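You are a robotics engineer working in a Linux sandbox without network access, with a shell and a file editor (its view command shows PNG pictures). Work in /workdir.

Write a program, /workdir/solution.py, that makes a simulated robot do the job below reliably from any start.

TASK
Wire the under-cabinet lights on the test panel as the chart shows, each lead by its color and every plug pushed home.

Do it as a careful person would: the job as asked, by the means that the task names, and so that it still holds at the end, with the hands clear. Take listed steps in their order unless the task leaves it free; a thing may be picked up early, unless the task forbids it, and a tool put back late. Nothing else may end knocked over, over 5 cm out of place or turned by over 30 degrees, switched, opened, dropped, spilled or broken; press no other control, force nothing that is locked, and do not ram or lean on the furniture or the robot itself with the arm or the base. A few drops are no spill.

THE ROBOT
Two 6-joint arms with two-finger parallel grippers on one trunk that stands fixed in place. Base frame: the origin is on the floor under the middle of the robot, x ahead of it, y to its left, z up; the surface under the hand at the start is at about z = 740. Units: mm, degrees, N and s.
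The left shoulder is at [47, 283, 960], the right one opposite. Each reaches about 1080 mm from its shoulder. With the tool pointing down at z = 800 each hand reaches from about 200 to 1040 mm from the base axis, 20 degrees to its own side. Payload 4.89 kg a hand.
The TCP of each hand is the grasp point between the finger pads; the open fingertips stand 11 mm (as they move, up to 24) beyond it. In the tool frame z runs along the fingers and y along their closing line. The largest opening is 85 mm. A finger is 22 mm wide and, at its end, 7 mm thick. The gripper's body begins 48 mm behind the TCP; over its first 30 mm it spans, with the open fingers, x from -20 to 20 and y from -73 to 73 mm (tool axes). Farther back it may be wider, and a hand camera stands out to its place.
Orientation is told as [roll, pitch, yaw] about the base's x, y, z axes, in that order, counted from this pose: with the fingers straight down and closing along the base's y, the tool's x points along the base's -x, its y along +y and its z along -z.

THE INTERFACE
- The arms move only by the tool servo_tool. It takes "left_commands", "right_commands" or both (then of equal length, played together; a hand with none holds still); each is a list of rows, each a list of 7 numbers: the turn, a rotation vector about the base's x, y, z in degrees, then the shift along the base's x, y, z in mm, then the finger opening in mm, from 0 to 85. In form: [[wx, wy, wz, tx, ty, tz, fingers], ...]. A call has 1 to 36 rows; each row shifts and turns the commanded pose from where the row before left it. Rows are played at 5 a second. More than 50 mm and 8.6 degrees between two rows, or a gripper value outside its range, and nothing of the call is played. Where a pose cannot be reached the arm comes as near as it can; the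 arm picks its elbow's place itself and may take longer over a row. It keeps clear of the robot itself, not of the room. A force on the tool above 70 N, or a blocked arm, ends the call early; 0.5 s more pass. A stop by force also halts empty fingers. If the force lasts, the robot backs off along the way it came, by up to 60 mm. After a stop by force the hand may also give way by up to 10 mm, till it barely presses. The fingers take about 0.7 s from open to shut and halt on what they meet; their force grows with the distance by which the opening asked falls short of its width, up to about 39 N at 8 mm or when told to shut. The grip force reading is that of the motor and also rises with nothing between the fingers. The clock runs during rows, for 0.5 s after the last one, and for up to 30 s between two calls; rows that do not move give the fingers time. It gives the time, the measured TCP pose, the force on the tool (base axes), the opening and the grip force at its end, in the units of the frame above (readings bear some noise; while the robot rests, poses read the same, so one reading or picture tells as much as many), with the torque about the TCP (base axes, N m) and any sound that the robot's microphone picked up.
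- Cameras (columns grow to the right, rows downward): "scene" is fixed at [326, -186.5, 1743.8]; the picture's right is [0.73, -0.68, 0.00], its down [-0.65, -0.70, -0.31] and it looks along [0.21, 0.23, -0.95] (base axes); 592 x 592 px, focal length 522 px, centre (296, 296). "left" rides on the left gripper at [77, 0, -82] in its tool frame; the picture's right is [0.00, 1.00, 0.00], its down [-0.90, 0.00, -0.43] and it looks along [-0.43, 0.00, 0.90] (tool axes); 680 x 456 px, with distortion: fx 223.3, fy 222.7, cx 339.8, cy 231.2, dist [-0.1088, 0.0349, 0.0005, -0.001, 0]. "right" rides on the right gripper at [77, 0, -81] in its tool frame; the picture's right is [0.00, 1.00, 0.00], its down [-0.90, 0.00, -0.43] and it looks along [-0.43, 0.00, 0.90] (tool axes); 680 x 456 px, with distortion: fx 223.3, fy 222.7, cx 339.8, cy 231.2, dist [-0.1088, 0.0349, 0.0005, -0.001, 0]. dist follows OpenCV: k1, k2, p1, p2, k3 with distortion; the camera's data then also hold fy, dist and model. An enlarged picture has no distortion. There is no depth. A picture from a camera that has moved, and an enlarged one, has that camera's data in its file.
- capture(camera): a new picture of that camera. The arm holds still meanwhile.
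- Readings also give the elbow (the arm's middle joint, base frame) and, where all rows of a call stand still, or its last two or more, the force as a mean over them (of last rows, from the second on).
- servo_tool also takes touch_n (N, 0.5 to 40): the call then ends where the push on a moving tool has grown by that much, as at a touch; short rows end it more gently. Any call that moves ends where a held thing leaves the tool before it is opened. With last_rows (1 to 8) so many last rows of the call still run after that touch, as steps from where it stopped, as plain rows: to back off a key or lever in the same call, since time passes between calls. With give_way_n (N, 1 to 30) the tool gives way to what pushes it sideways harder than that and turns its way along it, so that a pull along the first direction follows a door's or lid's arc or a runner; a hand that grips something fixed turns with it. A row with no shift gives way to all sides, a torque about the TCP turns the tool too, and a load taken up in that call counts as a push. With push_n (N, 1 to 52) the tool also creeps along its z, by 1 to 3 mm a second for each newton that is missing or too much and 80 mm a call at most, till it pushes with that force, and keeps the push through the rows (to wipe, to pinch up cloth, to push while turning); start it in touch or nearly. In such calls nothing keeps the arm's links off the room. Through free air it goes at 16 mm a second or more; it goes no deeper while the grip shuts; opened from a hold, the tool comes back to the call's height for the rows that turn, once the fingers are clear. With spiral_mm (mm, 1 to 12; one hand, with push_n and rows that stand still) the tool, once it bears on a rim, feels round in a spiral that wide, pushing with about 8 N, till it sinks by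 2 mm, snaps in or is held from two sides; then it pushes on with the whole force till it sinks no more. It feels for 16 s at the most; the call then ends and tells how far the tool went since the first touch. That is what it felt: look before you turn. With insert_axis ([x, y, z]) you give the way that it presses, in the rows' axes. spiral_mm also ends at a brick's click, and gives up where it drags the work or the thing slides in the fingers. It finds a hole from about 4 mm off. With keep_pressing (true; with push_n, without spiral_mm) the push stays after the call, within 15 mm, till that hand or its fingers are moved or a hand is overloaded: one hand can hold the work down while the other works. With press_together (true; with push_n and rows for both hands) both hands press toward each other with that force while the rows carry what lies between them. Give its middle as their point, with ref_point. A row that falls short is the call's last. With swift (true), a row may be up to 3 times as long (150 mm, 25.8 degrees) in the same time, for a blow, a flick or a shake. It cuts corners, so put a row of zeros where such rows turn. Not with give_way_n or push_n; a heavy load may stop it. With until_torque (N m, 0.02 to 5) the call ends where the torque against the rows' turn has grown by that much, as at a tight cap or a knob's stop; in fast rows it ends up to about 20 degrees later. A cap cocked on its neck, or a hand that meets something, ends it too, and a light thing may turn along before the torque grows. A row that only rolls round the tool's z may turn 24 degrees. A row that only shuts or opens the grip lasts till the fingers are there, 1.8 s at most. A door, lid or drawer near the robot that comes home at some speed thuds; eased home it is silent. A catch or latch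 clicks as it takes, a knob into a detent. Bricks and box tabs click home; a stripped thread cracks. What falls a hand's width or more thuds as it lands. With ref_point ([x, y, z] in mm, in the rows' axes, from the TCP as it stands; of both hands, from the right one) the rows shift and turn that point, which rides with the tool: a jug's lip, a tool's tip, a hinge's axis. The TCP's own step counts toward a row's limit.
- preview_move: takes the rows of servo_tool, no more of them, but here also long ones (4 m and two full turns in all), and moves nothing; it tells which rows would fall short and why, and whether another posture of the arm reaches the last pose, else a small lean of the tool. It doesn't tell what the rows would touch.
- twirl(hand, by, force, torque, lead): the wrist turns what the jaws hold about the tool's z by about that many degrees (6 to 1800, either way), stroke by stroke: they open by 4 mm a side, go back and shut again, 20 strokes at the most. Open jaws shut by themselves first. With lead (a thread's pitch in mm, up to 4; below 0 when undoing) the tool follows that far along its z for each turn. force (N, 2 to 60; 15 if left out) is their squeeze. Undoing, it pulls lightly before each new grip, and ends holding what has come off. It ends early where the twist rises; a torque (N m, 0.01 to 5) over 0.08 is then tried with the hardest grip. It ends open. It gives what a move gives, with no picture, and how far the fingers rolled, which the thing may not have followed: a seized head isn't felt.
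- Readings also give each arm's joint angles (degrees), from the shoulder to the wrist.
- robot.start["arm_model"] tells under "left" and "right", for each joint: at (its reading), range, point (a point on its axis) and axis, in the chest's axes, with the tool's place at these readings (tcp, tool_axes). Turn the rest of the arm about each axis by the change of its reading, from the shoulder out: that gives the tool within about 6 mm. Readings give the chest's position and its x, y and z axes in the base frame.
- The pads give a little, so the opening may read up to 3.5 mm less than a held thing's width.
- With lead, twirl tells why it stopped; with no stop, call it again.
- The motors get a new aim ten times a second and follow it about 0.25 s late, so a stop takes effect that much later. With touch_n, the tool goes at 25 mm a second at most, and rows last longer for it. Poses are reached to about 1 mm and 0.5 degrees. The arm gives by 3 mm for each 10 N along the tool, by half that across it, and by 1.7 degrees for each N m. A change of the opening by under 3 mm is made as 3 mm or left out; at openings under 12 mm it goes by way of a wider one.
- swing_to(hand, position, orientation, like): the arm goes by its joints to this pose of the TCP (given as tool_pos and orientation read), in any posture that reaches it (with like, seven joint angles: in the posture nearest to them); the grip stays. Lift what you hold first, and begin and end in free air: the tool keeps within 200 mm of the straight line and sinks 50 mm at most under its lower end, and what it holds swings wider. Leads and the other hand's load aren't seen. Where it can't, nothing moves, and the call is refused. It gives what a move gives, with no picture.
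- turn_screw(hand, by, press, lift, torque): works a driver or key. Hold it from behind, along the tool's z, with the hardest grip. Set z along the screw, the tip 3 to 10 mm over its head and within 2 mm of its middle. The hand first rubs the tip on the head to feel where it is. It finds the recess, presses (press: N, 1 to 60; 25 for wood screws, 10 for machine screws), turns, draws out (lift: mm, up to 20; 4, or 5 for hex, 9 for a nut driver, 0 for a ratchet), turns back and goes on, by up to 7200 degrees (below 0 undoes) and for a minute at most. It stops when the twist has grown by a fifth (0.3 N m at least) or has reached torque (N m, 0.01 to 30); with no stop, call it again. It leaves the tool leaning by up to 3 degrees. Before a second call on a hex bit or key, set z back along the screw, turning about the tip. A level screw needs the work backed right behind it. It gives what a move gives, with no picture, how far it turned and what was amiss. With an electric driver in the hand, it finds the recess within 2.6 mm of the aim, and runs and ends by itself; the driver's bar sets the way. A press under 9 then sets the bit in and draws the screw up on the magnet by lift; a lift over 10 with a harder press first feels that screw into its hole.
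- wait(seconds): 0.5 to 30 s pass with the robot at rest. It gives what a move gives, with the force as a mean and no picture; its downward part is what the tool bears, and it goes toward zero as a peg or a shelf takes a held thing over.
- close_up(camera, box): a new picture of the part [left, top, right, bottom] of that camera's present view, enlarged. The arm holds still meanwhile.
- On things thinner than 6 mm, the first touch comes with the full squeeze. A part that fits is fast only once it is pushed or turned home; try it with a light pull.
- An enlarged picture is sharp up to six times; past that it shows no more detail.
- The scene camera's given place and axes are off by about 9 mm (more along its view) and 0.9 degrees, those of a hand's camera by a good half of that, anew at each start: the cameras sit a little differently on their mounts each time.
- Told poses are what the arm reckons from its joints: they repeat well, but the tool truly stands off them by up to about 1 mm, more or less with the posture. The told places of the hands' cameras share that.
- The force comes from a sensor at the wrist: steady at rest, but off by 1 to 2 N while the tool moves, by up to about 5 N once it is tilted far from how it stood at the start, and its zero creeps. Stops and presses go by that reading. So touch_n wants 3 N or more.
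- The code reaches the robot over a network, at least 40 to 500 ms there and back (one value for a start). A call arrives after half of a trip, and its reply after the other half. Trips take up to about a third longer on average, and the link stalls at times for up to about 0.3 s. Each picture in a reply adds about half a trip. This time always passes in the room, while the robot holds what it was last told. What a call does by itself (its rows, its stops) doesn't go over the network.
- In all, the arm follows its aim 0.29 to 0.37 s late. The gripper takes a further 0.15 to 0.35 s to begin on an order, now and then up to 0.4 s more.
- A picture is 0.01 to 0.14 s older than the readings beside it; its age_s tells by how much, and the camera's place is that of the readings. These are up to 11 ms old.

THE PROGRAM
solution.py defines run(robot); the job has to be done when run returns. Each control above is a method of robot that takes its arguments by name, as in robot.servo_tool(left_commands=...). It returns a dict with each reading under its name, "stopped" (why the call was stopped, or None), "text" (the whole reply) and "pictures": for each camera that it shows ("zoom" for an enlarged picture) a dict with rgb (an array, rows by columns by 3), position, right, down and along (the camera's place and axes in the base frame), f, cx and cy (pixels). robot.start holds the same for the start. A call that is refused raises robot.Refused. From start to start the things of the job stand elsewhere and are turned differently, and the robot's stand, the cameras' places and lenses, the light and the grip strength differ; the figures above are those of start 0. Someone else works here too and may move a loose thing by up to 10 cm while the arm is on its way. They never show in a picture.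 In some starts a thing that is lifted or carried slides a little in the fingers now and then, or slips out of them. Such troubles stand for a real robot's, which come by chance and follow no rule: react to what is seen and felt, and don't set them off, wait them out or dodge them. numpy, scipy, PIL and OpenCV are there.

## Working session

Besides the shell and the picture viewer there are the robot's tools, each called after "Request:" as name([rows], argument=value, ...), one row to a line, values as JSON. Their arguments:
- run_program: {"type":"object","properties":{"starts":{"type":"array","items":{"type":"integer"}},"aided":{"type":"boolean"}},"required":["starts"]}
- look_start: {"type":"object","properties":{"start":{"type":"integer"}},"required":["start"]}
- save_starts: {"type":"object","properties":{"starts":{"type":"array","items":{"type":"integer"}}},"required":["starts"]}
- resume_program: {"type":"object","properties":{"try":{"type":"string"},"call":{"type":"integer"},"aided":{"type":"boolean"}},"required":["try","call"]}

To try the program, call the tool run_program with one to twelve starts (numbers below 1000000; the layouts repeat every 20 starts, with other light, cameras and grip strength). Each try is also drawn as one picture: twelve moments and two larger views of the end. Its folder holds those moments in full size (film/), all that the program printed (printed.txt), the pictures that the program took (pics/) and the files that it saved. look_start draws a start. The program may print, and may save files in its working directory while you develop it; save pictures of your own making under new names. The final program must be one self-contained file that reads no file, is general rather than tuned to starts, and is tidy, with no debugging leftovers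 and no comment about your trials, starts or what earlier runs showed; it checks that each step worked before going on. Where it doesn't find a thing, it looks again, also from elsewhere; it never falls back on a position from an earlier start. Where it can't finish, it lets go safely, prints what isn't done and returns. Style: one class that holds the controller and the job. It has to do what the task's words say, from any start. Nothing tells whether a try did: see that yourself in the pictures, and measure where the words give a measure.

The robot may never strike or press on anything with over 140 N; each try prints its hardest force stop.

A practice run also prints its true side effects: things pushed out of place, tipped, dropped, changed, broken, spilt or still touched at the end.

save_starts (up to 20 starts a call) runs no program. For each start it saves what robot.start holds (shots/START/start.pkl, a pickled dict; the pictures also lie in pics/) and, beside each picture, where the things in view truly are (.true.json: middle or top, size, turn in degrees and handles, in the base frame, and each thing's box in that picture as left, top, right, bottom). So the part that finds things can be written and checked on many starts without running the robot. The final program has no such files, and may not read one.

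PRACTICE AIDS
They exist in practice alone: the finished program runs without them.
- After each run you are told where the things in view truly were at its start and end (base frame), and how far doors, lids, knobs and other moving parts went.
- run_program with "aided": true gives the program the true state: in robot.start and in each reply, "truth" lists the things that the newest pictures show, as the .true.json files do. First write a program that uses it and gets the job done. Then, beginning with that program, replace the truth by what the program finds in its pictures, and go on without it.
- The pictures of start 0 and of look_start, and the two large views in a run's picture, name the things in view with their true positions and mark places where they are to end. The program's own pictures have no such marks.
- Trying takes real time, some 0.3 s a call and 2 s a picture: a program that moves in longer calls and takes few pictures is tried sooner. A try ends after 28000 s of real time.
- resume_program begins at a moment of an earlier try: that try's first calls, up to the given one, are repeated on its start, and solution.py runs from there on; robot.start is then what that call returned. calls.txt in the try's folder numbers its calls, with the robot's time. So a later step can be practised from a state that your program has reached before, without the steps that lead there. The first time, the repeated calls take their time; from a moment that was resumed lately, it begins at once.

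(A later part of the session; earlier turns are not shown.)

```bash
cd /workdir; cat dev/core.py
```

```text
"""Wires the under-cabinet light test panel as its chart shows.

Positions are in the panel's frame unless they are said to be in the base frame: the origin
is on the bench under the dimmer's socket 1, u points into the sockets, v runs along their row
to the robot's left and h is the height over the bench. A pose is [u, v, h, roll, pitch, yaw].
"""
import itertools

import cv2
import numpy as np
from scipy import ndimage
from scipy.optimize import least_squares
from scipy.spatial import ConvexHull, cKDTree
from scipy.spatial.transform import Rotation

SOCKETS = {"DRIVER": 235, "SENSOR": 155, "POWER": 80, "DOOR": 40, "1": 0, "2": -40, "3": -80,
           "SINK": -165, "RANGE": -260, "PANTRY": -355}
CHART = [("white", "3", "PANTRY"), ("white", "1", "RANGE"), ("white", "2", "SINK"),
         ("yellow", "SENSOR", "DOOR"), ("black", "DRIVER", "POWER")]
COLOURS = ("white", "yellow", "black")
SIDES = {"left": 1, "right": -1}

BENCH_Z = 740
SOCKET_H = 30
PLUG_RADIUS = 6
PLUG_BODY = 14
PLUG_END = 24
CORD_LENGTH = 376
CORD_WIDTH = 3
CORD_STEP = 4
FINGER_REACH = 24
PLUG_GAP = 22
CORD_GAP = 16
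CARRY_H = 85
PUSH_U = -11.5
TILTS = (0, 14, 21, 7, 27, -7, -14)
HANG = 211
WRIST_OFFSETS = (100, 133, 242)
ARM_REACH = 800
MAP_U = (-500, 10)
MAP_V = (-560, 520)


class LightWiring:
    """The controller and the job."""

    def __init__(self, robot):
        self.robot = robot
        self.reading = robot.start
        self.aim = {hand: self.measured(hand) for hand in SIDES}
        self.gap = {hand: 85 for hand in SIDES}
        self.frame, self.mount = {}, {}
        self.set_frame(0, 0, 0)
        self.active = None
        self.sounds = []
        self.eye = None
        self.maps = {}
        self.leads = []
        self.seated = {}
        self.setbacks = self.delays = self.layings = 0
        self.spots = [self.laid(-306, 0)]

    # ------------------------------------------------------------------ geometry

    @staticmethod
    def heading(degrees):
        angle = np.radians(degrees)
        return np.stack([np.cos(angle), np.sin(angle)], -1)

    @staticmethod
    def bearing(way):
        return np.degrees(np.arctan2(way[..., 1], way[..., 0]))

    @staticmethod
    def wrap(degrees, period=360):
        return (degrees + period / 2) % period - period / 2

    @staticmethod
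    def turned(points, degrees):
        """The points turned about the vertical."""
        points = np.array(points, float)
        cos, sin = np.cos(np.radians(degrees)), np.sin(np.radians(degrees))
        points[..., :2] = points[..., :2] @ np.array([[cos, sin], [-sin, cos]])
        return points

    @staticmethod
    def grid(first, second):
        return np.stack(np.meshgrid(first, second, indexing="ij"), -1).astype(float)

    @staticmethod
    def at_height(points, height):
        points = np.asarray(points, float)
        return np.concatenate([points, np.full_like(points[..., :1], height)], -1)

    # ------------------------------------------------------------------ motion

    def measured(self, hand):
        """The hand's pose in the base frame."""
        return np.array([*self.reading[hand + "_tool_pos"], *self.reading[hand + "_orientation"]], float)

    def pose(self, hand):
        return self.from_base(hand, self.measured(hand))

    def from_base(self, hand, pose):
        frame = self.frame[hand]
        return np.array([*self.turned(pose[:3] - frame[:3], -frame[3]), *pose[3:5], pose[5] - frame[3]])

    def to_base(self, hand, pose):
        frame = self.frame[hand]
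        return np.array([*(self.turned(pose[:3], frame[3]) + frame[:3]), *pose[3:5], pose[5] + frame[3]])

    def servo(self, hand, rows, **options):
        """Plays rows that lead to the hand's aim. False if it fell short; the aim is then where it stands."""
        self.reading = self.robot.servo_tool(**{hand + "_commands": rows}, **options)
        text = self.reading["text"]
        self.sounds += [sound for sound in ("snap", "pop") if sound in text.partition("heard:")[2]]
        astray = (np.linalg.norm((self.measured(hand) - self.aim[hand])[:3]) > 5
                  and np.linalg.norm(self.reading[hand + "_force"]) < 8)
        if self.reading["stopped"] or "out of reach" in text or astray:
            self.aim[hand] = self.measured(hand)
            return False
        return True

    def move(self, hand, *poses, step=45, settle=1, **options):
        """Goes through the poses in rows of at most `step` mm. False if it was stopped."""
        track = [self.aim[hand]]
        for pose in poses:
            goal = self.to_base(hand, pose)
            way = goal - track[-1]
            count = max(np.linalg.norm(way[:3]) / step, np.abs(way[3:]).sum() / 8, 1)
            track.extend(np.linspace(track[-1], goal, int(np.ceil(count)) + 1)[1:])
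        track = np.array(track + [track[-1]] * settle)
        turns = Rotation.from_euler("xyz", track[:, 3:], degrees=True)
        rows = np.column_stack([(turns[1:] * turns[:-1].inv()).as_rotvec(degrees=True),
                                np.diff(track[:, :3], axis=0), np.full(len(track) - 1, self.gap[hand])])
        for first in range(0, len(rows), 36):
            self.aim[hand] = track[min(first + 36, len(rows))]
            if not self.servo(hand, rows[first:first + 36].tolist(), **options):
                return False
        return True

    def grip(self, hand, gap):
        """Sets the opening and returns what it reads afterwards."""
        self.gap[hand] = gap
        self.servo(hand, [[0, 0, 0, 0, 0, 0, gap]] * 3)
        return self.reading[hand + "_finger_gap"]

    def travel(self, hand, pose):
        """Takes the empty hand to the pose at a safe height, the other hand out of its way."""
        if self.active not in (None, hand):
            self.rest(self.active)
        self.active = hand
        start, pose = self.pose(hand), np.array(pose, float)
        way = []
        if np.linalg.norm(pose[:2] - start[:2]) > 120 or abs(pose[5] - start[5]) > 45:
            way = [[*p[:2], 150, *p[3:]] for p in (start, pose) if p[2] < 150]
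        elif start[2] < 95:
            way = [[*start[:2], 95, *start[3:]]]
        arrived = self.move(hand, *way, pose)
        self.aim[hand] = self.measured(hand)
        return arrived

    def reaches(self, hand, *poses):
        """Whether the arm reaches the poses, with the tool pointing down and clear of the other arm."""
        base = np.add(self.robot.start["chest position"], self.robot.start["arm_model"][hand]["point"][0])
        forward, sideways, down = WRIST_OFFSETS
        for pose in poses:
            x, y, z, _, _, yaw = self.to_base(hand, np.array(pose, float))
            ahead, inward = x - base[0], (base[1] - y) * SIDES[hand]
            distance = np.hypot(ahead, inward)
            if distance < 280 or np.hypot(ahead, y + base[1]) < 340:
                return False
            stretch = np.hypot(np.sqrt(distance ** 2 - sideways ** 2) - forward, z + down - base[2])
            shoulder = np.degrees(np.arctan2(inward, ahead) - np.arcsin(sideways / distance))
            if stretch > ARM_REACH or abs(shoulder + SIDES[hand] * yaw) > 168:
                return False
        return True

    def hands_for(self, v):
        """Both hands, first the one that best serves that part of the bench, unless that keeps failing."""
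        return sorted(SIDES, key=lambda hand: -SIDES[hand] * (v + self.frame[hand][1]) - 100 * (hand == self.active),
                      reverse=self.setbacks % 3 == 2)

    def rest(self, hand):
        start, place = self.pose(hand), self.from_base(hand, np.array([430, 520 * SIDES[hand], BENCH_Z + 380, 0, 0, 0]))
        self.move(hand, [*start[:2], max(start[2], 220), *start[3:]], place, settle=0)

    # ------------------------------------------------------------------ cameras

    def camera(self, view, mount=None, frame=None):
        """Place and axes of the camera that took the view, corrected for its mounting."""
        mount = self.mount[view["hand"]] if mount is None else mount
        frame = self.frame[view["hand"]] if frame is None else frame
        axes = Rotation.from_matrix(np.array([view["right"], view["down"], view["along"]]).T)
        place = view["position"] + axes.apply(mount[:3])
        axes = (axes * Rotation.from_rotvec(mount[3:], degrees=True)).as_matrix()
        return self.turned(place - frame[:3], -frame[3]), self.turned(axes.T, -frame[3]).T

    def project(self, view, points, mount=None, frame=None):
        place, axes = self.camera(view, mount, frame)
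        rays = (np.asarray(points, float) - place) @ axes
        x, y = (rays[..., k] / np.maximum(rays[..., 2], 1) for k in (0, 1))
        if "dist" in view:
            k1, k2, p1, p2, k3 = view["dist"]
            r2 = x * x + y * y
            gain = 1 + r2 * (k1 + r2 * (k2 + r2 * k3))
            x, y = (x * gain + 2 * p1 * x * y + p2 * (r2 + 2 * x * x),
                    y * gain + 2 * p2 * x * y + p1 * (r2 + 2 * y * y))
        return np.stack([view["f"] * x + view["cx"], view.get("fy", view["f"]) * y + view["cy"]], -1) - 0.5

    def rectify(self, view, points):
        """The view's colours at a grid of points, and which of the points it shows."""
        pixels = self.project(view, points).astype(np.float32)
        shown = ((pixels >= 0) & (pixels <= np.array(view["rgb"].shape[1::-1]) - 1)).all(-1)
        return cv2.remap(view["rgb"], pixels, None, cv2.INTER_LINEAR, borderMode=cv2.BORDER_REPLICATE), shown

    def capture(self, hand):
        return {**self.robot.capture(camera=hand)["pictures"][hand], "hand": hand}

    def close_up(self, hand, points):
        """An enlarged picture that covers the points."""
        first = self.robot.start["pictures"][hand]
        then, now = (Rotation.from_euler("xyz", reading[hand + "_orientation"], degrees=True)
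                     for reading in (self.robot.start, self.reading))
        turn = now * then.inv()
        view = {**first, "hand": hand, **{k: turn.apply(first[k]) for k in ("right", "down", "along")},
                "position": self.measured(hand)[:3] + turn.apply(
                    np.subtract(first["position"], self.robot.start[hand + "_tool_pos"]))}
        pixels = self.project(view, points).reshape(-1, 2)
        size = np.array(first["rgb"].shape[1::-1])
        low = np.clip(pixels.min(0) - 2, 0, size - 40)
        high = np.clip(pixels.max(0) + 3, low + 40, size)
        box = [int(k) for k in (*low, *high)]
        return {**self.robot.close_up(camera=hand, box=box)["pictures"]["zoom"], "hand": hand}

    # ------------------------------------------------------------------ the panel

    def panel_outline(self, view):
        """Matches the devices' light and dark tops in a view from above: score, x, y and yaw."""
        cell = 3
        ground = self.grid(np.arange(350, 1000, cell), np.arange(-750, 750, cell))
        picture, _ = self.rectify(view, self.at_height(ground, SOCKET_H + 20))
        light = cv2.GaussianBlur(picture.min(2).astype(np.float32), (0, 0), 1)
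        span = self.grid(np.arange(-120, 160, cell), np.arange(-420, 380, cell))
        best = (-1, 0, 0, 0)
        for yaw in range(-20, 21, 2):
            u, v = np.moveaxis(self.turned(span, -yaw), -1, 0)
            model = np.full(u.shape, 0.4, np.float32)
            model[(abs(u - 30) < 30) & (abs(v) < 100)] = 1
            model[(abs(u - 30) < 30) & (abs(v - 265) < 55)] = 0
            for name in ("SINK", "RANGE", "PANTRY"):
                model[(abs(u - 35) < 35) & (abs(v - SOCKETS[name]) < 35)] = 0.6
                model[np.hypot(u - 42, v - SOCKETS[name]) < 25] = 1
            mask = ((abs(u - 30) < 48) & (v > -405) & (v < 340)).astype(np.float32)
            score = np.nan_to_num(cv2.matchTemplate(light, model, cv2.TM_CCOEFF_NORMED, mask=mask), posinf=0)
            index = np.unravel_index(score.argmax(), score.shape)
            best = max(best, (score[index], *(ground[index] - span[0, 0]), yaw))
        return best

    def find_panel(self):
        """Finds the panel's frame for both hands, looking from elsewhere till it succeeds."""
        for hand in SIDES:
            self.rest(hand)
        for hand, x, y in (("left", 560, 0), ("right", 620, -100), ("left", 660, 150), ("right", 480, 0)):
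            self.set_frame(0, 0, 0)
            self.travel(hand, [x, y, 420, 0, 0, 0])
            score, *frame = self.panel_outline(self.capture(hand))
            if score > 0.6:
                self.set_frame(*frame)
                if all(self.calibrate(side) for side in SIDES):
                    return True
        return False

    def set_frame(self, x, y, yaw):
        for hand in SIDES:
            self.frame[hand], self.mount[hand] = np.array([x, y, BENCH_Z, yaw], float), np.zeros(6)

    def spot_sockets(self, view, names, reach):
        """The pixels of those of the named sockets that show within `reach` mm of their place."""
        cell, radius = 0.25, 6
        ring = np.linalg.norm(self.grid(*[np.arange(-radius, radius + cell, cell)] * 2), axis=-1)
        model = np.clip((ring - 3.1) / 1.2 + 0.5, 0, 1).astype(np.float32)
        mask = (ring < radius).astype(np.float32)
        span = np.arange(-reach - radius, reach + radius + cell / 2, cell)
        found = {}
        for name in names:
            face = np.insert(self.grid(span + SOCKETS[name], span + SOCKET_H), 0, 0, axis=-1)
            picture, shown = self.rectify(view, face)
            score = cv2.matchTemplate(picture.mean(2).astype(np.float32), model, cv2.TM_CCOEFF_NORMED, mask=mask)
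            score = np.nan_to_num(score, posinf=0)
            i, j = np.unravel_index(score.argmax(), score.shape)
            if score[i, j] < 0.85 or min(i, j) == 0 or max(i, j) == len(score) - 1:
                continue
            if shown[i:i + len(model), j:j + len(model)].all():
                shift = [0.5 * (a - c) / min(a - 2 * b + c, -1e-9)
                         for a, b, c in (score[i - 1:i + 2, j], score[i, j - 1:j + 2])]
                found[name] = face[i, j] + [0, *(radius + cell * np.array(shift))]
        return found

    def fit_mount(self, hand, sightings):
        """Fits the camera's mounting and the panel's frame to the sockets seen; the mean error."""
        start = self.frame[hand].copy()

        def errors(values):
            mount, frame = values[:6], values[6:]
            seen = [(self.project(view, points, mount, frame) - pixels).ravel() for view, points, pixels in sightings]
            return np.concatenate([*seen, mount[:3] * 0.03, mount[3:] * 0.3,
                                   (frame - [*start[:2], BENCH_Z, start[3]]) * [0.01, 0.01, 0.1, 0.05]])

        fit = least_squares(errors, np.r_[self.mount[hand], start], loss="soft_l1", f_scale=0.5)
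        self.mount[hand], self.frame[hand] = fit.x[:6], fit.x[6:]
        return np.abs(fit.fun[:-10]).mean()

    def calibrate(self, hand):
        """Looks at the sockets from several sides to learn how the hand's camera sits."""
        poses = [[-35, 0, 120, 0, -25, 0], [-25, 0, 105, 0, 0, 0], [-20, 0, 100, 0, -5, 40],
                 [-20, 0, 100, 0, -5, -40], [-25, 160 * SIDES[hand], 100, 0, -25, 0],
                 [-25, 40 + 260 * min(SIDES[hand], 0) - 200 * max(SIDES[hand], 0), 100, 0, -10, 0],
                 [-30, 0, 100, 20, -15, 0], [-30, 0, 100, -20, -15, 0], [-50, 40, 130, 0, -10, 25]]
        sightings = []
        for pose in poses:
            if not self.travel(hand, pose):
                continue
            view = self.capture(hand)
            near = [name for name, v in SOCKETS.items() if abs(v - self.camera(view)[0][1]) < 135]
            found = self.spot_sockets(view, near, 12 if len(sightings) > 3 else 18)
            if len(found) >= 3:
                points = np.array([[0, SOCKETS[name], SOCKET_H] for name in found])
                sightings.append((view, points, self.project(view, list(found.values()))))
                error = self.fit_mount(hand, sightings)
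        return len(sightings) >= 5 and error < 0.5

    # ------------------------------------------------------------------ seeing the leads

    def overlook(self, hand):
        """Enlarged pictures that together cover the bench before the panel."""
        u, v = np.linspace(*MAP_U, 3), np.linspace(*MAP_V, 4)
        return [self.close_up(hand, self.at_height(self.grid(u[i:i + 2] + [-10, 10], v[j:j + 2] + [-10, 10]), 0))
                for i in range(2) for j in range(3)]
```

```bash
cd /workdir; cat dev/see.py
```

```text
    @staticmethod
    def colour_maps(picture, cell):
        """How much each pixel of a view from above looks like a lead of each colour, 0 to 1."""
        shrink = max(1, round(2 / cell))
        small = cv2.resize(picture, None, fx=1 / shrink, fy=1 / shrink, interpolation=cv2.INTER_AREA)
        ground = cv2.resize(cv2.medianBlur(small, 25), picture.shape[1::-1]).astype(np.float32)
        smooth = cv2.GaussianBlur(picture.astype(np.float32), (0, 0), 0.5 / cell)
        red, green, blue = np.moveaxis(np.log((smooth + 6) / (ground + 6)), -1, 0)
        tint = (red + green) / 2 - blue
        yellow = np.clip((tint - 0.25) / 0.6, 0, 1)
        headroom = np.clip(0.8 * np.log(256 / (ground.max(2) + 6)), 0.1, 0.4)
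        maps = {"white": np.clip((np.minimum(green, blue) / headroom - 0.25) / 0.75, 0, 1) * (1 - yellow),
                "yellow": yellow,
                "black": np.clip((-np.maximum(red, green) - 0.4) / 0.5, 0, 1)}
        return maps, ground

    def mosaic(self, views):
        """Colour maps of the bench at 1 mm a pixel, and where it is bare bench top."""
        points = self.at_height(self.grid(np.arange(*MAP_U), np.arange(*MAP_V)), 3)
        maps = {name: np.zeros(points.shape[:2], np.float32) for name in COLOURS}
        ground = np.zeros(points.shape, np.float32)
        depth = np.zeros(points.shape[:2], np.float32)
        for view in views:
            picture, shown = self.rectify(view, points)
            part, part_ground = self.colour_maps(picture, 1)
            inside = cv2.distanceTransform(shown.astype(np.uint8), cv2.DIST_L1, 3)
            better = inside > depth
            depth[better] = inside[better]
            if better.any():
                ground[better] = part_ground[better] / np.median(part_ground[better], axis=0).clip(1)
            for name in maps:
                maps[name][better] = part[name][better]
        grey = (np.abs(np.log((ground[..., 0] + 0.02) / (ground[..., 2] + 0.02))) < 0.25) & (ground[..., 1] > 0.25)
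        labels, _ = ndimage.label(ndimage.binary_opening(grey, np.ones((9, 9))))
        maps["bench"] = ndimage.binary_fill_holes(labels == np.bincount(labels[labels > 0], minlength=2).argmax())
        return maps

    @staticmethod
    def sampler(image, corner=(MAP_U[0], MAP_V[0]), cell=1):
        """A function that reads the map at points [u, v]."""
        image = image.astype(np.float32)
        return lambda points: ndimage.map_coordinates(
            image, np.moveaxis((np.asarray(points) - corner) / cell, -1, 0), order=1, mode="nearest")

    def fit_plug(self, read, guess, stages, front=33, widening=1):
        """The plug outline [u, v, yaw] near the guess that best fits a colour map, and how well.

        Each stage is (reach, step) of the search in mm and (reach, step) in degrees. The outline
        is compared up to `front` mm ahead of the plug's middle. A slanting view widens it.
        """
        spots = self.grid(np.arange(-32.5, front, 1.25), np.arange(-9.375, 9.5, 1.25)).reshape(-1, 2)
        along, across = spots[:, 0], np.abs(spots[:, 1])
        body = (np.abs(along) < PLUG_BODY) & (across < PLUG_RADIUS)
        tail = (along < -PLUG_BODY) & (across < np.interp(along, [-26, -24, -14], [1.5, 2.7, 4]))
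        pin = (along > PLUG_BODY) & (along < PLUG_END + 1) & (across < 3.2)
        outside = ~(body | tail | pin)
        flank = outside & (np.abs(along) < PLUG_BODY)
        nose = outside & (along > PLUG_BODY) & (along < PLUG_BODY + 6) & (across < 7)
        neck = outside & (along < -PLUG_BODY) & (along > -PLUG_BODY - 6) & (across < 7.5)
        ahead = outside & (along > PLUG_END) & (across < 2)
        rim = body & ((across > 3) | (np.abs(along) > 10))
        weights = sum(share * part / max(part.sum(), 1) for share, part in (
            (0.25, body), (0.55, rim), (0.2, tail), (-0.5, flank), (-0.25, nose), (-0.15, neck), (-0.1, ahead)))
        spots, weights = spots[weights != 0] * [1, widening], weights[weights != 0]
        best = np.array(guess, float)
        for reach, step, turn, notch in stages:
            places = best[:2] + self.grid(*[np.arange(-reach, reach + step / 2, step)] * 2).reshape(-1, 2)
            yaws = best[2] + np.arange(-turn, turn + notch / 2, notch)
            scores = np.array([read(places[:, None] + self.turned(spots, yaw)) @ weights for yaw in yaws])
            k, n = np.unravel_index(scores.argmax(), scores.shape)
            best = np.array([*places[n], self.wrap(yaws[k])])
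        return best, scores.max()

    def find_plugs(self, maps, colour, eye):
        """The loose plugs of that colour as (fit, [u, v, yaw]), the best first."""
        thick = cv2.GaussianBlur(maps[colour], (0, 0), 4) * ndimage.binary_dilation(maps["bench"], iterations=8)
        peaks = np.argwhere((thick > 0.55) & (thick == ndimage.maximum_filter(thick, 11)))
        peaks = sorted(peaks, key=lambda peak: -thick[tuple(peak)])[:40]
        read, fits = self.sampler(maps[colour]), []
        for peak in peaks:
            place = peak + np.array([MAP_U[0], MAP_V[0]])
            if all(np.linalg.norm(place - plug[:2]) > 8 for _, plug in fits):
                widening = np.hypot(1, (place[1] - eye[1]) / eye[2])
                plug, score = self.fit_plug(read, [*place, 0], [(8, 2, 175, 10), (2, 1, 8, 2)], widening=widening)
                if plug[0] + PLUG_END * abs(self.heading(plug[2])[0]) < 3:
                    fits.append((score, plug))
        plugs = []
        for score, plug in sorted(fits, key=lambda fit: -fit[0]):
            if score > 0.5 and all(np.linalg.norm(plug[:2] - other[:2]) > 11 for _, other in plugs):
                plugs.append((score, plug))
        return plugs

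    def trace(self, support, plug, targets):
        """Follows the cord from a plug by a beam search that favours smooth paths of the cord's length.

        Returns (cost, path) for the best path to each target plug, and last for the best open-ended one.
        """
        step, width = CORD_STEP, 600
        places = np.array([plug[:2] - PLUG_END * self.heading(plug[2])])
        yaws, costs, history = np.array([plug[2] + 180.0]), np.zeros(1), []
        ends = [(np.inf, 0, 0)] * (len(targets) + 1)
        for count in range(1, int(CORD_LENGTH * 1.12 / step)):
            bends = np.arange(-48, 49, 6) if count == 1 else np.arange(-24, 25, 6)
            parents = np.repeat(np.arange(len(yaws)), len(bends))
            bends = np.tile(bends, len(yaws))
            yaws = yaws[parents] + bends
            ahead = step * self.heading(yaws)
            places = places[parents] + ahead
            costs = costs[parents] + 1 - (support(places) + support(places - ahead / 2)) / 2 + (bends / 30) ** 2
            order = costs.argsort()
            cells = np.column_stack([places / 1.5, yaws % 360 / 6])[order].round() @ [1e6, 1e2, 1]
            keep = order[np.sort(np.unique(cells, return_index=True)[1])]
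            keep = keep[costs[keep] < costs[keep[0]] + 20]
            patches = (places[keep] // 12) @ [1e3, 1]
            order = patches.argsort(kind="stable")
            rank = np.arange(len(keep)) - np.searchsorted(patches[order], patches[order])
            keep = keep[np.sort(order[rank < 12])[:width]]
            places, yaws, costs = places[keep], yaws[keep], costs[keep]
            history.append((places, parents[keep]))
            for k, target in enumerate(targets):
                miss = np.linalg.norm(places - target[:2] + PLUG_END * self.heading(target[2]), axis=1)
                total = (costs + (miss / 4) ** 2 + (self.wrap(yaws - target[2]) / 35) ** 2
                         + ((count * step - CORD_LENGTH) / 12) ** 2)
                ends[k] = min(ends[k], (total.min(), count, total.argmin()))
            if count * step <= CORD_LENGTH:
                ends[-1] = (costs[0], count, 0)
        found = []
        for total, count, index in ends:
            path = []
            for places, parents in history[:count][::-1]:
                path.append(places[index])
                index = parents[index]
            found.append((total, np.array(path[::-1])))
        return found

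    def find_leads(self, maps, colour, eye):
        """The leads of that colour. Each has its cord's path, the sockets that it sits in, its loose
        plugs, and whether both of its ends were seen. The path runs through the ends in that order."""
        links = [link[1:] for link in CHART if link[0] == colour]
        sockets = [name for link in links for name in link if name in self.seated]
        parallax = (eye[2] - 3) / (eye[2] - SOCKET_H)
        rears = [eye[:2] + parallax * ([-PLUG_BODY - PLUG_END, SOCKETS[name]] - eye[:2]) for name in sockets]
        ends = [np.array([u + PLUG_END, v, 0]) for u, v in rears]
        plugs = [(fit, plug) for fit, plug in self.find_plugs(maps, colour, eye)
                 if all(np.linalg.norm(plug[:2] - end[:2]) > 14 for end in ends)]
        plugs = plugs[:2 * len(links) - len(sockets) + 3]
        ends += [plug for _, plug in plugs]
        worth = [40] * len(sockets) + [60 * (fit - 0.45) for fit, _ in plugs]
        other = np.maximum(*(maps[name] for name in COLOURS if name != colour))
        support = self.sampler(np.maximum(cv2.GaussianBlur(maps[colour], (0, 0), 1) / 0.8,
                                          0.8 * cv2.GaussianBlur(other, (0, 0), 1)).clip(0, 1))
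        traces = [self.trace(support, end, ends) for end in ends]

        def lead(*pair):
            cost, path = traces[pair[0]][pair[1] if len(pair) == 2 else -1]
            if len(pair) == 2 and traces[pair[1]][pair[0]][0] < cost:
                cost, path = traces[pair[1]][pair[0]][0], traces[pair[1]][pair[0]][1][::-1]
            gain = sum(worth[k] for k in pair) - (cost if len(pair) == 2 else 14 + min(cost / 4, 12))
            along = CORD_STEP * np.arange(len(path))
            hung = sum((1 - way / 110).clip(0) for k, way in zip(pair, (along, along[::-1])) if k < len(sockets))
            path = path + (eye[:2] - path) * (1 - 1 / parallax) * np.reshape(hung, (-1, 1))
            return {"colour": colour, "path": path, "cost": cost, "gain": gain, "ends": pair, "whole": len(pair) == 2,
                    "sockets": [sockets[k] for k in pair if k < len(sockets)],
                    "plugs": [ends[k] + [*(eye - ends[k])[:2] * 3 / eye[2], 0] for k in pair if k >= len(sockets)]}

        wired = [lead(*map(sockets.index, link)) for link in links if set(link) <= set(sockets)]
        open_ends = [k for k in range(len(ends)) if all(k not in done["ends"] for done in wired)]
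        options = [lead(k) for k in open_ends]
        options += [lead(i, j) for i, j in itertools.combinations(open_ends, 2) if j >= len(sockets)]
        options = [option for option in options if option["gain"] > 0]
        choices = [choice for count in range(len(links) - len(wired) + 1)
                   for choice in itertools.combinations(options, count)
                   if all(set(a["ends"]).isdisjoint(b["ends"]) for a, b in itertools.combinations(choice, 2))]
        return wired + list(max(choices, key=lambda choice: sum(option["gain"] for option in choice)))

    def survey(self):
        """Looks over the bench, from elsewhere too if an end of a lead is missing."""
        best = -1
        for hand, pose in ((self.active, [-150, -20, 490, 0, 0, 0]), ("right", [-120, -170, 450, 0, 0, 0]),
                           ("left", [-120, 130, 450, 0, 0, 0])):
            self.travel(hand, pose)
            views = self.overlook(hand)
            maps, eye = self.mosaic(views), self.camera(views[0])[0]
            leads = [lead for colour in COLOURS for lead in self.find_leads(maps, colour, eye)]
            count = sum(len(lead["ends"]) for lead in leads)
            if count > best:
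                best, self.eye, self.maps, self.leads = count, eye, maps, leads
            if count == len(SOCKETS):
                break

    def look_at(self, hand, low, high, height, colour):
        """A close look at a patch between two corners; returns a function that reads its colour map."""
        points = self.grid(*(np.arange(a, b, 0.5) for a, b in zip(low, high)))
        view = self.close_up(hand, self.at_height(points[::10, ::10], height))
        picture, _ = self.rectify(view, self.at_height(points, height))
        return self.sampler(self.colour_maps(picture, 0.5)[0][colour], low, 0.5)

    def depth_missing(self, hand, socket, colour):
        """Looks closely at a socket: by how far a plug of that colour stands out of it, or None if none shows."""
        v = SOCKETS[socket]
        self.travel(hand, [15, v, 125, 0, 0, 0])
        read = self.look_at(hand, [-85, v - 35], [-6, v + 35], SOCKET_H, colour)
        plug, fit = self.fit_plug(read, [-PLUG_BODY - 4, v, 0], [(8, 1, 4, 4), (1, 0.25, 2, 1)], front=4)
        return -PLUG_BODY - plug[0] if fit > 0.4 and abs(plug[1] - v) < 4 else None
```

```bash
cd /workdir; cat dev/act.py | head -240
```

```text
    # ------------------------------------------------------------------ room on the bench

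    def laid(self, u, v):
        """The shape that a lead takes when it is laid down with its bend at [u, v]."""
        marks, along = [0, 25, 52, 83, 118, 156, 186], np.arange(2, CORD_LENGTH / 2, CORD_STEP)
        leg = np.column_stack([np.interp(along, marks, [0, 4, 18, 45, 80, 115, 141]),
                               np.interp(along, marks, [0, 25, 48, 62, 58, 42, 33])])
        return {"path": np.concatenate([leg[::-1], leg * [1, -1]]) + [u, v], "bend": np.array([u, v]),
                "plugs": [np.array([u + 165, v + side * 33, 0]) for side in (1, -1)], "sockets": [], "whole": True}

    def find_spots(self):
        """The shapes of a lead at all the spots on the bench where a hand can lay it down and take it up again."""
        spots = [self.laid(u, v) for u in range(-426, -305, 12) for v in range(-360, 451, 10)
                 if any(self.can_work(hand, [u - 12, v, yaw]) for hand in SIDES for yaw in (90, -90))]
        return [spot for spot in spots if self.on_bench(self.outline(spot))]

    def outline(self, *leads):
        """Points all over the leads; for one lead, its cord's path comes first."""
        body = self.grid(np.arange(-PLUG_END, PLUG_END + 1, 6), [-4, 4]).reshape(-1, 2)
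        parts = [np.empty((0, 2))]
        for lead in leads:
            plugs = lead["plugs"] + [np.array([-PLUG_BODY, SOCKETS[name], 0]) for name in lead["sockets"]]
            parts += [lead["path"], *(plug[:2] + self.turned(body, plug[2]) for plug in plugs)]
        return np.concatenate(parts)

    def clearance(self, shapes, leads):
        """The distance from each shape to the nearest of the leads."""
        tree = cKDTree(self.outline(*leads))
        return np.array([tree.query(self.outline(shape))[0].min() for shape in shapes])

    def others(self, lead):
        return [other for other in self.leads if other is not lead]

    def turning(self, lead):
        """By how many degrees the lead turns to the left, from its first end to its second."""
        yaws = [180 + (0 if lead["sockets"] else lead["plugs"][0][2]),
                *self.bearing(np.diff(lead["path"][::3], axis=0)), lead["plugs"][-1][2]]
        return self.wrap(np.diff(yaws)).sum()

    def room(self, lead, grasp, gap, index):
        """The distance to all else from the open fingers at [u, v, yaw], by that index of the lead's path."""
        own = self.outline(lead)
        own = np.delete(own, slice(max(index - 10, 0), min(index + 11, len(lead["path"]))), 0)
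        for plug in lead["plugs"]:
            if np.linalg.norm(plug[:2] - grasp[:2]) < PLUG_RADIUS:
                own = own[np.abs(self.turned(own - plug[:2], -plug[2])[:, 1]) > 4.5]
        points = np.concatenate([own, self.outline(*self.others(lead))])
        offsets = np.abs(self.turned(points - grasp[:2], -grasp[2])) - [11, gap / 2 + 7]
        return np.linalg.norm(offsets.clip(0), axis=1).min(initial=99)

    def can_work(self, hand, grasp):
        """Whether the hand can come down to the bench at [u, v, yaw], clear of the panel and of other things."""
        place, yaw = np.array(grasp[:2]), grasp[2]
        fingers = place + self.turned(self.grid([-18, 18], [-45, 45]), yaw)
        if fingers[..., 0].max() > -4 or not self.reaches(hand, [*place, FINGER_REACH, 0, 0, yaw]):
            return False
        body = place + self.turned(self.grid(np.arange(-120, 41, 20), np.arange(-80, 81, 20)), yaw)
        return self.on_bench(body[(body[..., 0] > -430) & (body[..., 0] < -20)])

    def on_bench(self, points):
        cells = (points - [MAP_U[0], MAP_V[0]]).clip(0, np.array(self.maps["bench"].shape) - 1).astype(int)
        return self.maps["bench"][cells[:, 0], cells[:, 1]].all()

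    def zone(self, lead, link):
        """The area that wiring the link with this lead takes up, as the equations of its edges."""
        left, right = (SOCKETS[name] for name in link[1:])
        depth = PLUG_BODY + PLUG_END + 0.46 * np.sqrt(CORD_LENGTH ** 2 - (left - right) ** 2)
        loop = [[0, left + 15], [0, right - 15], [-0.7 * depth, left + 15], [-0.7 * depth, right - 15],
                [-depth, left - 35], [-depth, right + 35]]
        return ConvexHull(np.concatenate([self.outline(lead), loop])).equations

    @staticmethod
    def enters(points, zone, margin):
        return (points @ zone[:, :2].T + zone[:, 2]).max(-1).min(-1) < margin

    def in_the_way(self, lead, zone, margin):
        return [other for other in self.others(lead)
                if not other["sockets"] and self.enters(self.outline(other), zone, margin)]

    def openings(self, lead, link, margin=0):
        """The ways to begin the link with a loose lead so that its other plug is neither dragged nor covered.

        Each is the distance from the socket to the other plug, the plug's index and the socket.
        """
        if not lead["whole"] or any(abs(plug[2]) > 70 for plug in lead["plugs"]):
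            return []
        turning, found = self.turning(lead), []
        for k in (0, 1):
            side = np.sign(turning) * (1 - 2 * k)
            socket = link[1] if side > 0 else link[2]
            rear = np.array([-PLUG_BODY - PLUG_END, SOCKETS[socket]])
            leg, other = lead["path"][-26 if k else 25], lead["plugs"][1 - k]
            aside = -side * self.turned(other[:2] - leg, -self.bearing(rear - leg))[1]
            distance = np.linalg.norm(other[:2] - PLUG_END * self.heading(other[2]) - rear)
            if abs(abs(turning) - 180) < 75 and aside > 30 + margin and distance < 230 - 2 * margin:
                found.append((distance, k, socket))
        return found

    def rough_openings(self, lead, link):
        """The ways to begin the link with a lead that keeps a bad shape: each plug into the socket on its side."""
        sockets = [link[1] if plug[1] > lead["path"][:, 1].mean() else link[2] for plug in lead["plugs"]]
        return [(150 + np.hypot(plug[0], plug[1] - SOCKETS[socket]) / 2 + abs(plug[2]), k, socket)
                for k, (plug, socket) in enumerate(zip(lead["plugs"], sockets))]

    def plug_hold(self, lead, k, socket, yaw):
        """The hand that can take the lead's plug and put it into the socket, with its yaw, or None.

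        It keeps to the given yaw where it can; whole turns from that twist the cord.
        """
        plug = lead["plugs"][k]
        index = 0 if k == 0 and not lead["sockets"] else len(lead["path"]) - 1
        if self.room(lead, plug, PLUG_GAP, index) > 3:
            for turn in sorted(plug[2] + [-360, 0, 360], key=lambda turn: abs(turn - yaw)):
                for hand in self.hands_for(SOCKETS[socket]):
                    if (self.can_work(hand, [*plug[:2], turn])
                            and self.reaches(hand, [-30, SOCKETS[socket], 50, 0, 0, 0])):
                        return hand, turn
        return None

    def cord_grasps(self, lead, wanted):
        """The grasps on the cord as (cost, index, [u, v, yaw]), first those near that index and with room."""
        path, rated = lead["path"], []
        for index in range(4, len(path) - 4):
            grasp = np.array([*path[index], self.bearing(path[index + 2] - path[index - 2])])
            cramp = max(7 - self.room(lead, grasp, CORD_GAP, index), 0)
            rated.append((abs(index - wanted) / 2 + 3 * cramp, index, grasp))
        return sorted(rated, key=lambda rating: rating[0])

    def cord_holds(self, lead, wanted):
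        """The ways to take the cord near that index of its path, the best first: index, hand and yaw."""
        wanted += (0, 0, -4, 4, -8, 8, -14, 14)[self.setbacks % 8]
        for _, index, grasp in self.cord_grasps(lead, wanted):
            holds = [(index, hand, yaw) for hand in self.hands_for(grasp[1]) for yaw in grasp[2] + [-180, 0, 180]
                     if self.can_work(hand, [*grasp[:2], yaw])]
            if holds:
                return holds
        return []

    # ------------------------------------------------------------------ handling

    def pinch(self, hand, place, yaw, width):
        """Feels for the bench round the place and grips what lies there: the hand's height, or None."""
        gap = self.gap[hand]
        if (self.move(hand, [*place, FINGER_REACH + 12, 0, 0, yaw], step=25)
                and not self.move(hand, [*place, FINGER_REACH - 12, 0, 0, yaw], step=2, touch_n=3)):
            touch = self.pose(hand)[2]
            self.move(hand, [*place, touch + width / 12, 0, 0, yaw])
            if touch < FINGER_REACH + 3.5 and abs(self.grip(hand, 0) - width) < 2:
                return self.pose(hand)[2]
        self.release(hand, gap)
        return None

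    def release(self, hand, gap):
        if self.gap[hand] != gap:
            self.grip(hand, gap)
        pose = self.pose(hand)
        self.move(hand, [*pose[:2], max(pose[2], 100), *pose[3:]], step=25, settle=0)

    def set_down(self, hand, place, yaw, height, gap):
        """Lowers whatever the hand may hold to the bench and lets go."""
        self.move(hand, *([*place, h, 0, 0, yaw] for h in (max(self.pose(hand)[2], 55), 55)), step=25)
        self.move(hand, [*place, height + 0.5, 0, 0, yaw], step=4, touch_n=4)
        self.release(hand, gap)

    def take_plug(self, hand, colour, plug, yaw):
        """Grips a loose plug: the place, yaw and height of the grasp, or None."""
        self.gap[hand] = PLUG_GAP
        if not self.travel(hand, [*plug[:2], 110, 0, 0, yaw]):
            return None
        read = self.look_at(hand, plug[:2] - 48, plug[:2] + 48, PLUG_RADIUS, colour)
        seen, fit = self.fit_plug(read, plug, [(9, 1, 10, 2), (1, 0.25, 2, 0.5)])
        if fit < 0.5:
            return None
        yaw += self.wrap(seen[2] - yaw)
        place = seen[:2] - 4 * self.heading(yaw)
        height = self.pinch(hand, place, yaw, 2 * PLUG_RADIUS)
        return height and (place, yaw, height)

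    def take_cord(self, hand, lead, index, yaw):
        """Grips a cord at that index of its path: the place and height of the grasp, or None.

        After a setback it allows for a cord that stands off the bench, and so isn't where it seemed.
        """
        span, rise, aside = (2, 40, 12) if self.setbacks else (8, 0, 6)
        place, part = lead["path"][index], lead["path"][max(index - span, 0):index + span + 1]
        self.gap[hand] = CORD_GAP
        if not self.travel(hand, [*place, 110, 0, 0, yaw]):
            return None
        read = self.look_at(hand, place - 55, place + 55, 3, lead["colour"])
        along, across = self.heading(np.array([yaw, yaw + 90]))
        trials = self.grid(np.arange(0, rise + 1, 2), np.arange(-aside, aside + 0.1, 0.5)).reshape(-1, 2)
        shifts = trials @ [(self.eye[:2] - place) / self.eye[2], across]
        seen = part + (shifts + 0.42 * trials[:, :1] * along)[:, None]
        fits = np.mean([read(seen + side * across) for side in (-1, 0, 1)], axis=(0, 2))
        best = (fits - np.abs(trials) @ [0.004, 0.01]).argmax()
        if fits[best] < 0.5:
            return None
        height = self.pinch(hand, place + shifts[best], yaw, CORD_WIDTH)
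        return height and (place + shifts[best], height)

    def relay(self, lead, costs):
        """Lifts a loose lead by the middle of its cord and lays it down at the spot that costs least.

        The plugs come down on a gentle slope and are drawn along, since a plug that is set on its tip kinks the cord.
        """
        middle = len(lead["path"]) // 2
        gaps = self.clearance(self.spots, self.others(lead))
        costs = costs + 0.3 * (22 - gaps).clip(0) + 12 * (gaps < 6)
        ends = lead["path"][[0, -1]].mean(0).clip([-330, -330], [-130, 450])
        options = []
        for rank, (index, hand, yaw) in enumerate(self.cord_holds(lead, middle)):
            longer = HANG + 10 + CORD_STEP * min(abs(index - middle), 25)
            high = FINGER_REACH + longer + 40
            tops = [top for top in (ends, lead["path"][index]) if self.reaches(hand, [*top, high, 0, 0, yaw])]
            for top, turn in itertools.product(tops[:1], (90, -90)):
                for k in costs.argsort():
                    u, v = self.spots[k]["bend"]
                    start = min(u + longer + 70, -52)
                    if (start - u > longer + 25 and self.can_work(hand, [u - 12, v, turn])
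                            and self.reaches(hand, [start, v, high, 0, 0, turn])):
                        options.append((costs[k] + abs(turn - yaw) / 2000 + rank / 100,
                                        index, hand, yaw, top, start, u, v, turn, longer))
                        break
        if not options:
            return False
        index, hand, yaw, top, start, u, v, turn, longer = min(options, key=lambda option: option[0])[1:]
        hold = self.take_cord(hand, lead, index, yaw)
        if not hold:
            return False
        (place, height), shorter = hold, 2 * HANG - longer
        lift = [[*place + (top - place) * (1 - cos), height + (longer + 40) * sin, 0, 0, yaw]
                for cos, sin in self.heading(np.array([20, 45, 70, 90]))]
        lay = [[u + 0.92 * shorter * (1 - sin), v, height + 1.5 + shorter * cos, 0, 0, turn]
               for cos, sin in self.heading(np.arange(0, 91, 15))]
        done = (self.move(hand, *lift, [start, v, height + longer + 40, 0, 0, turn], step=25, settle=3)
                and self.move(hand, [start, v, height + longer + 10, 0, 0, turn], *lay, step=18))
        self.release(hand, CORD_GAP)
        return done
```

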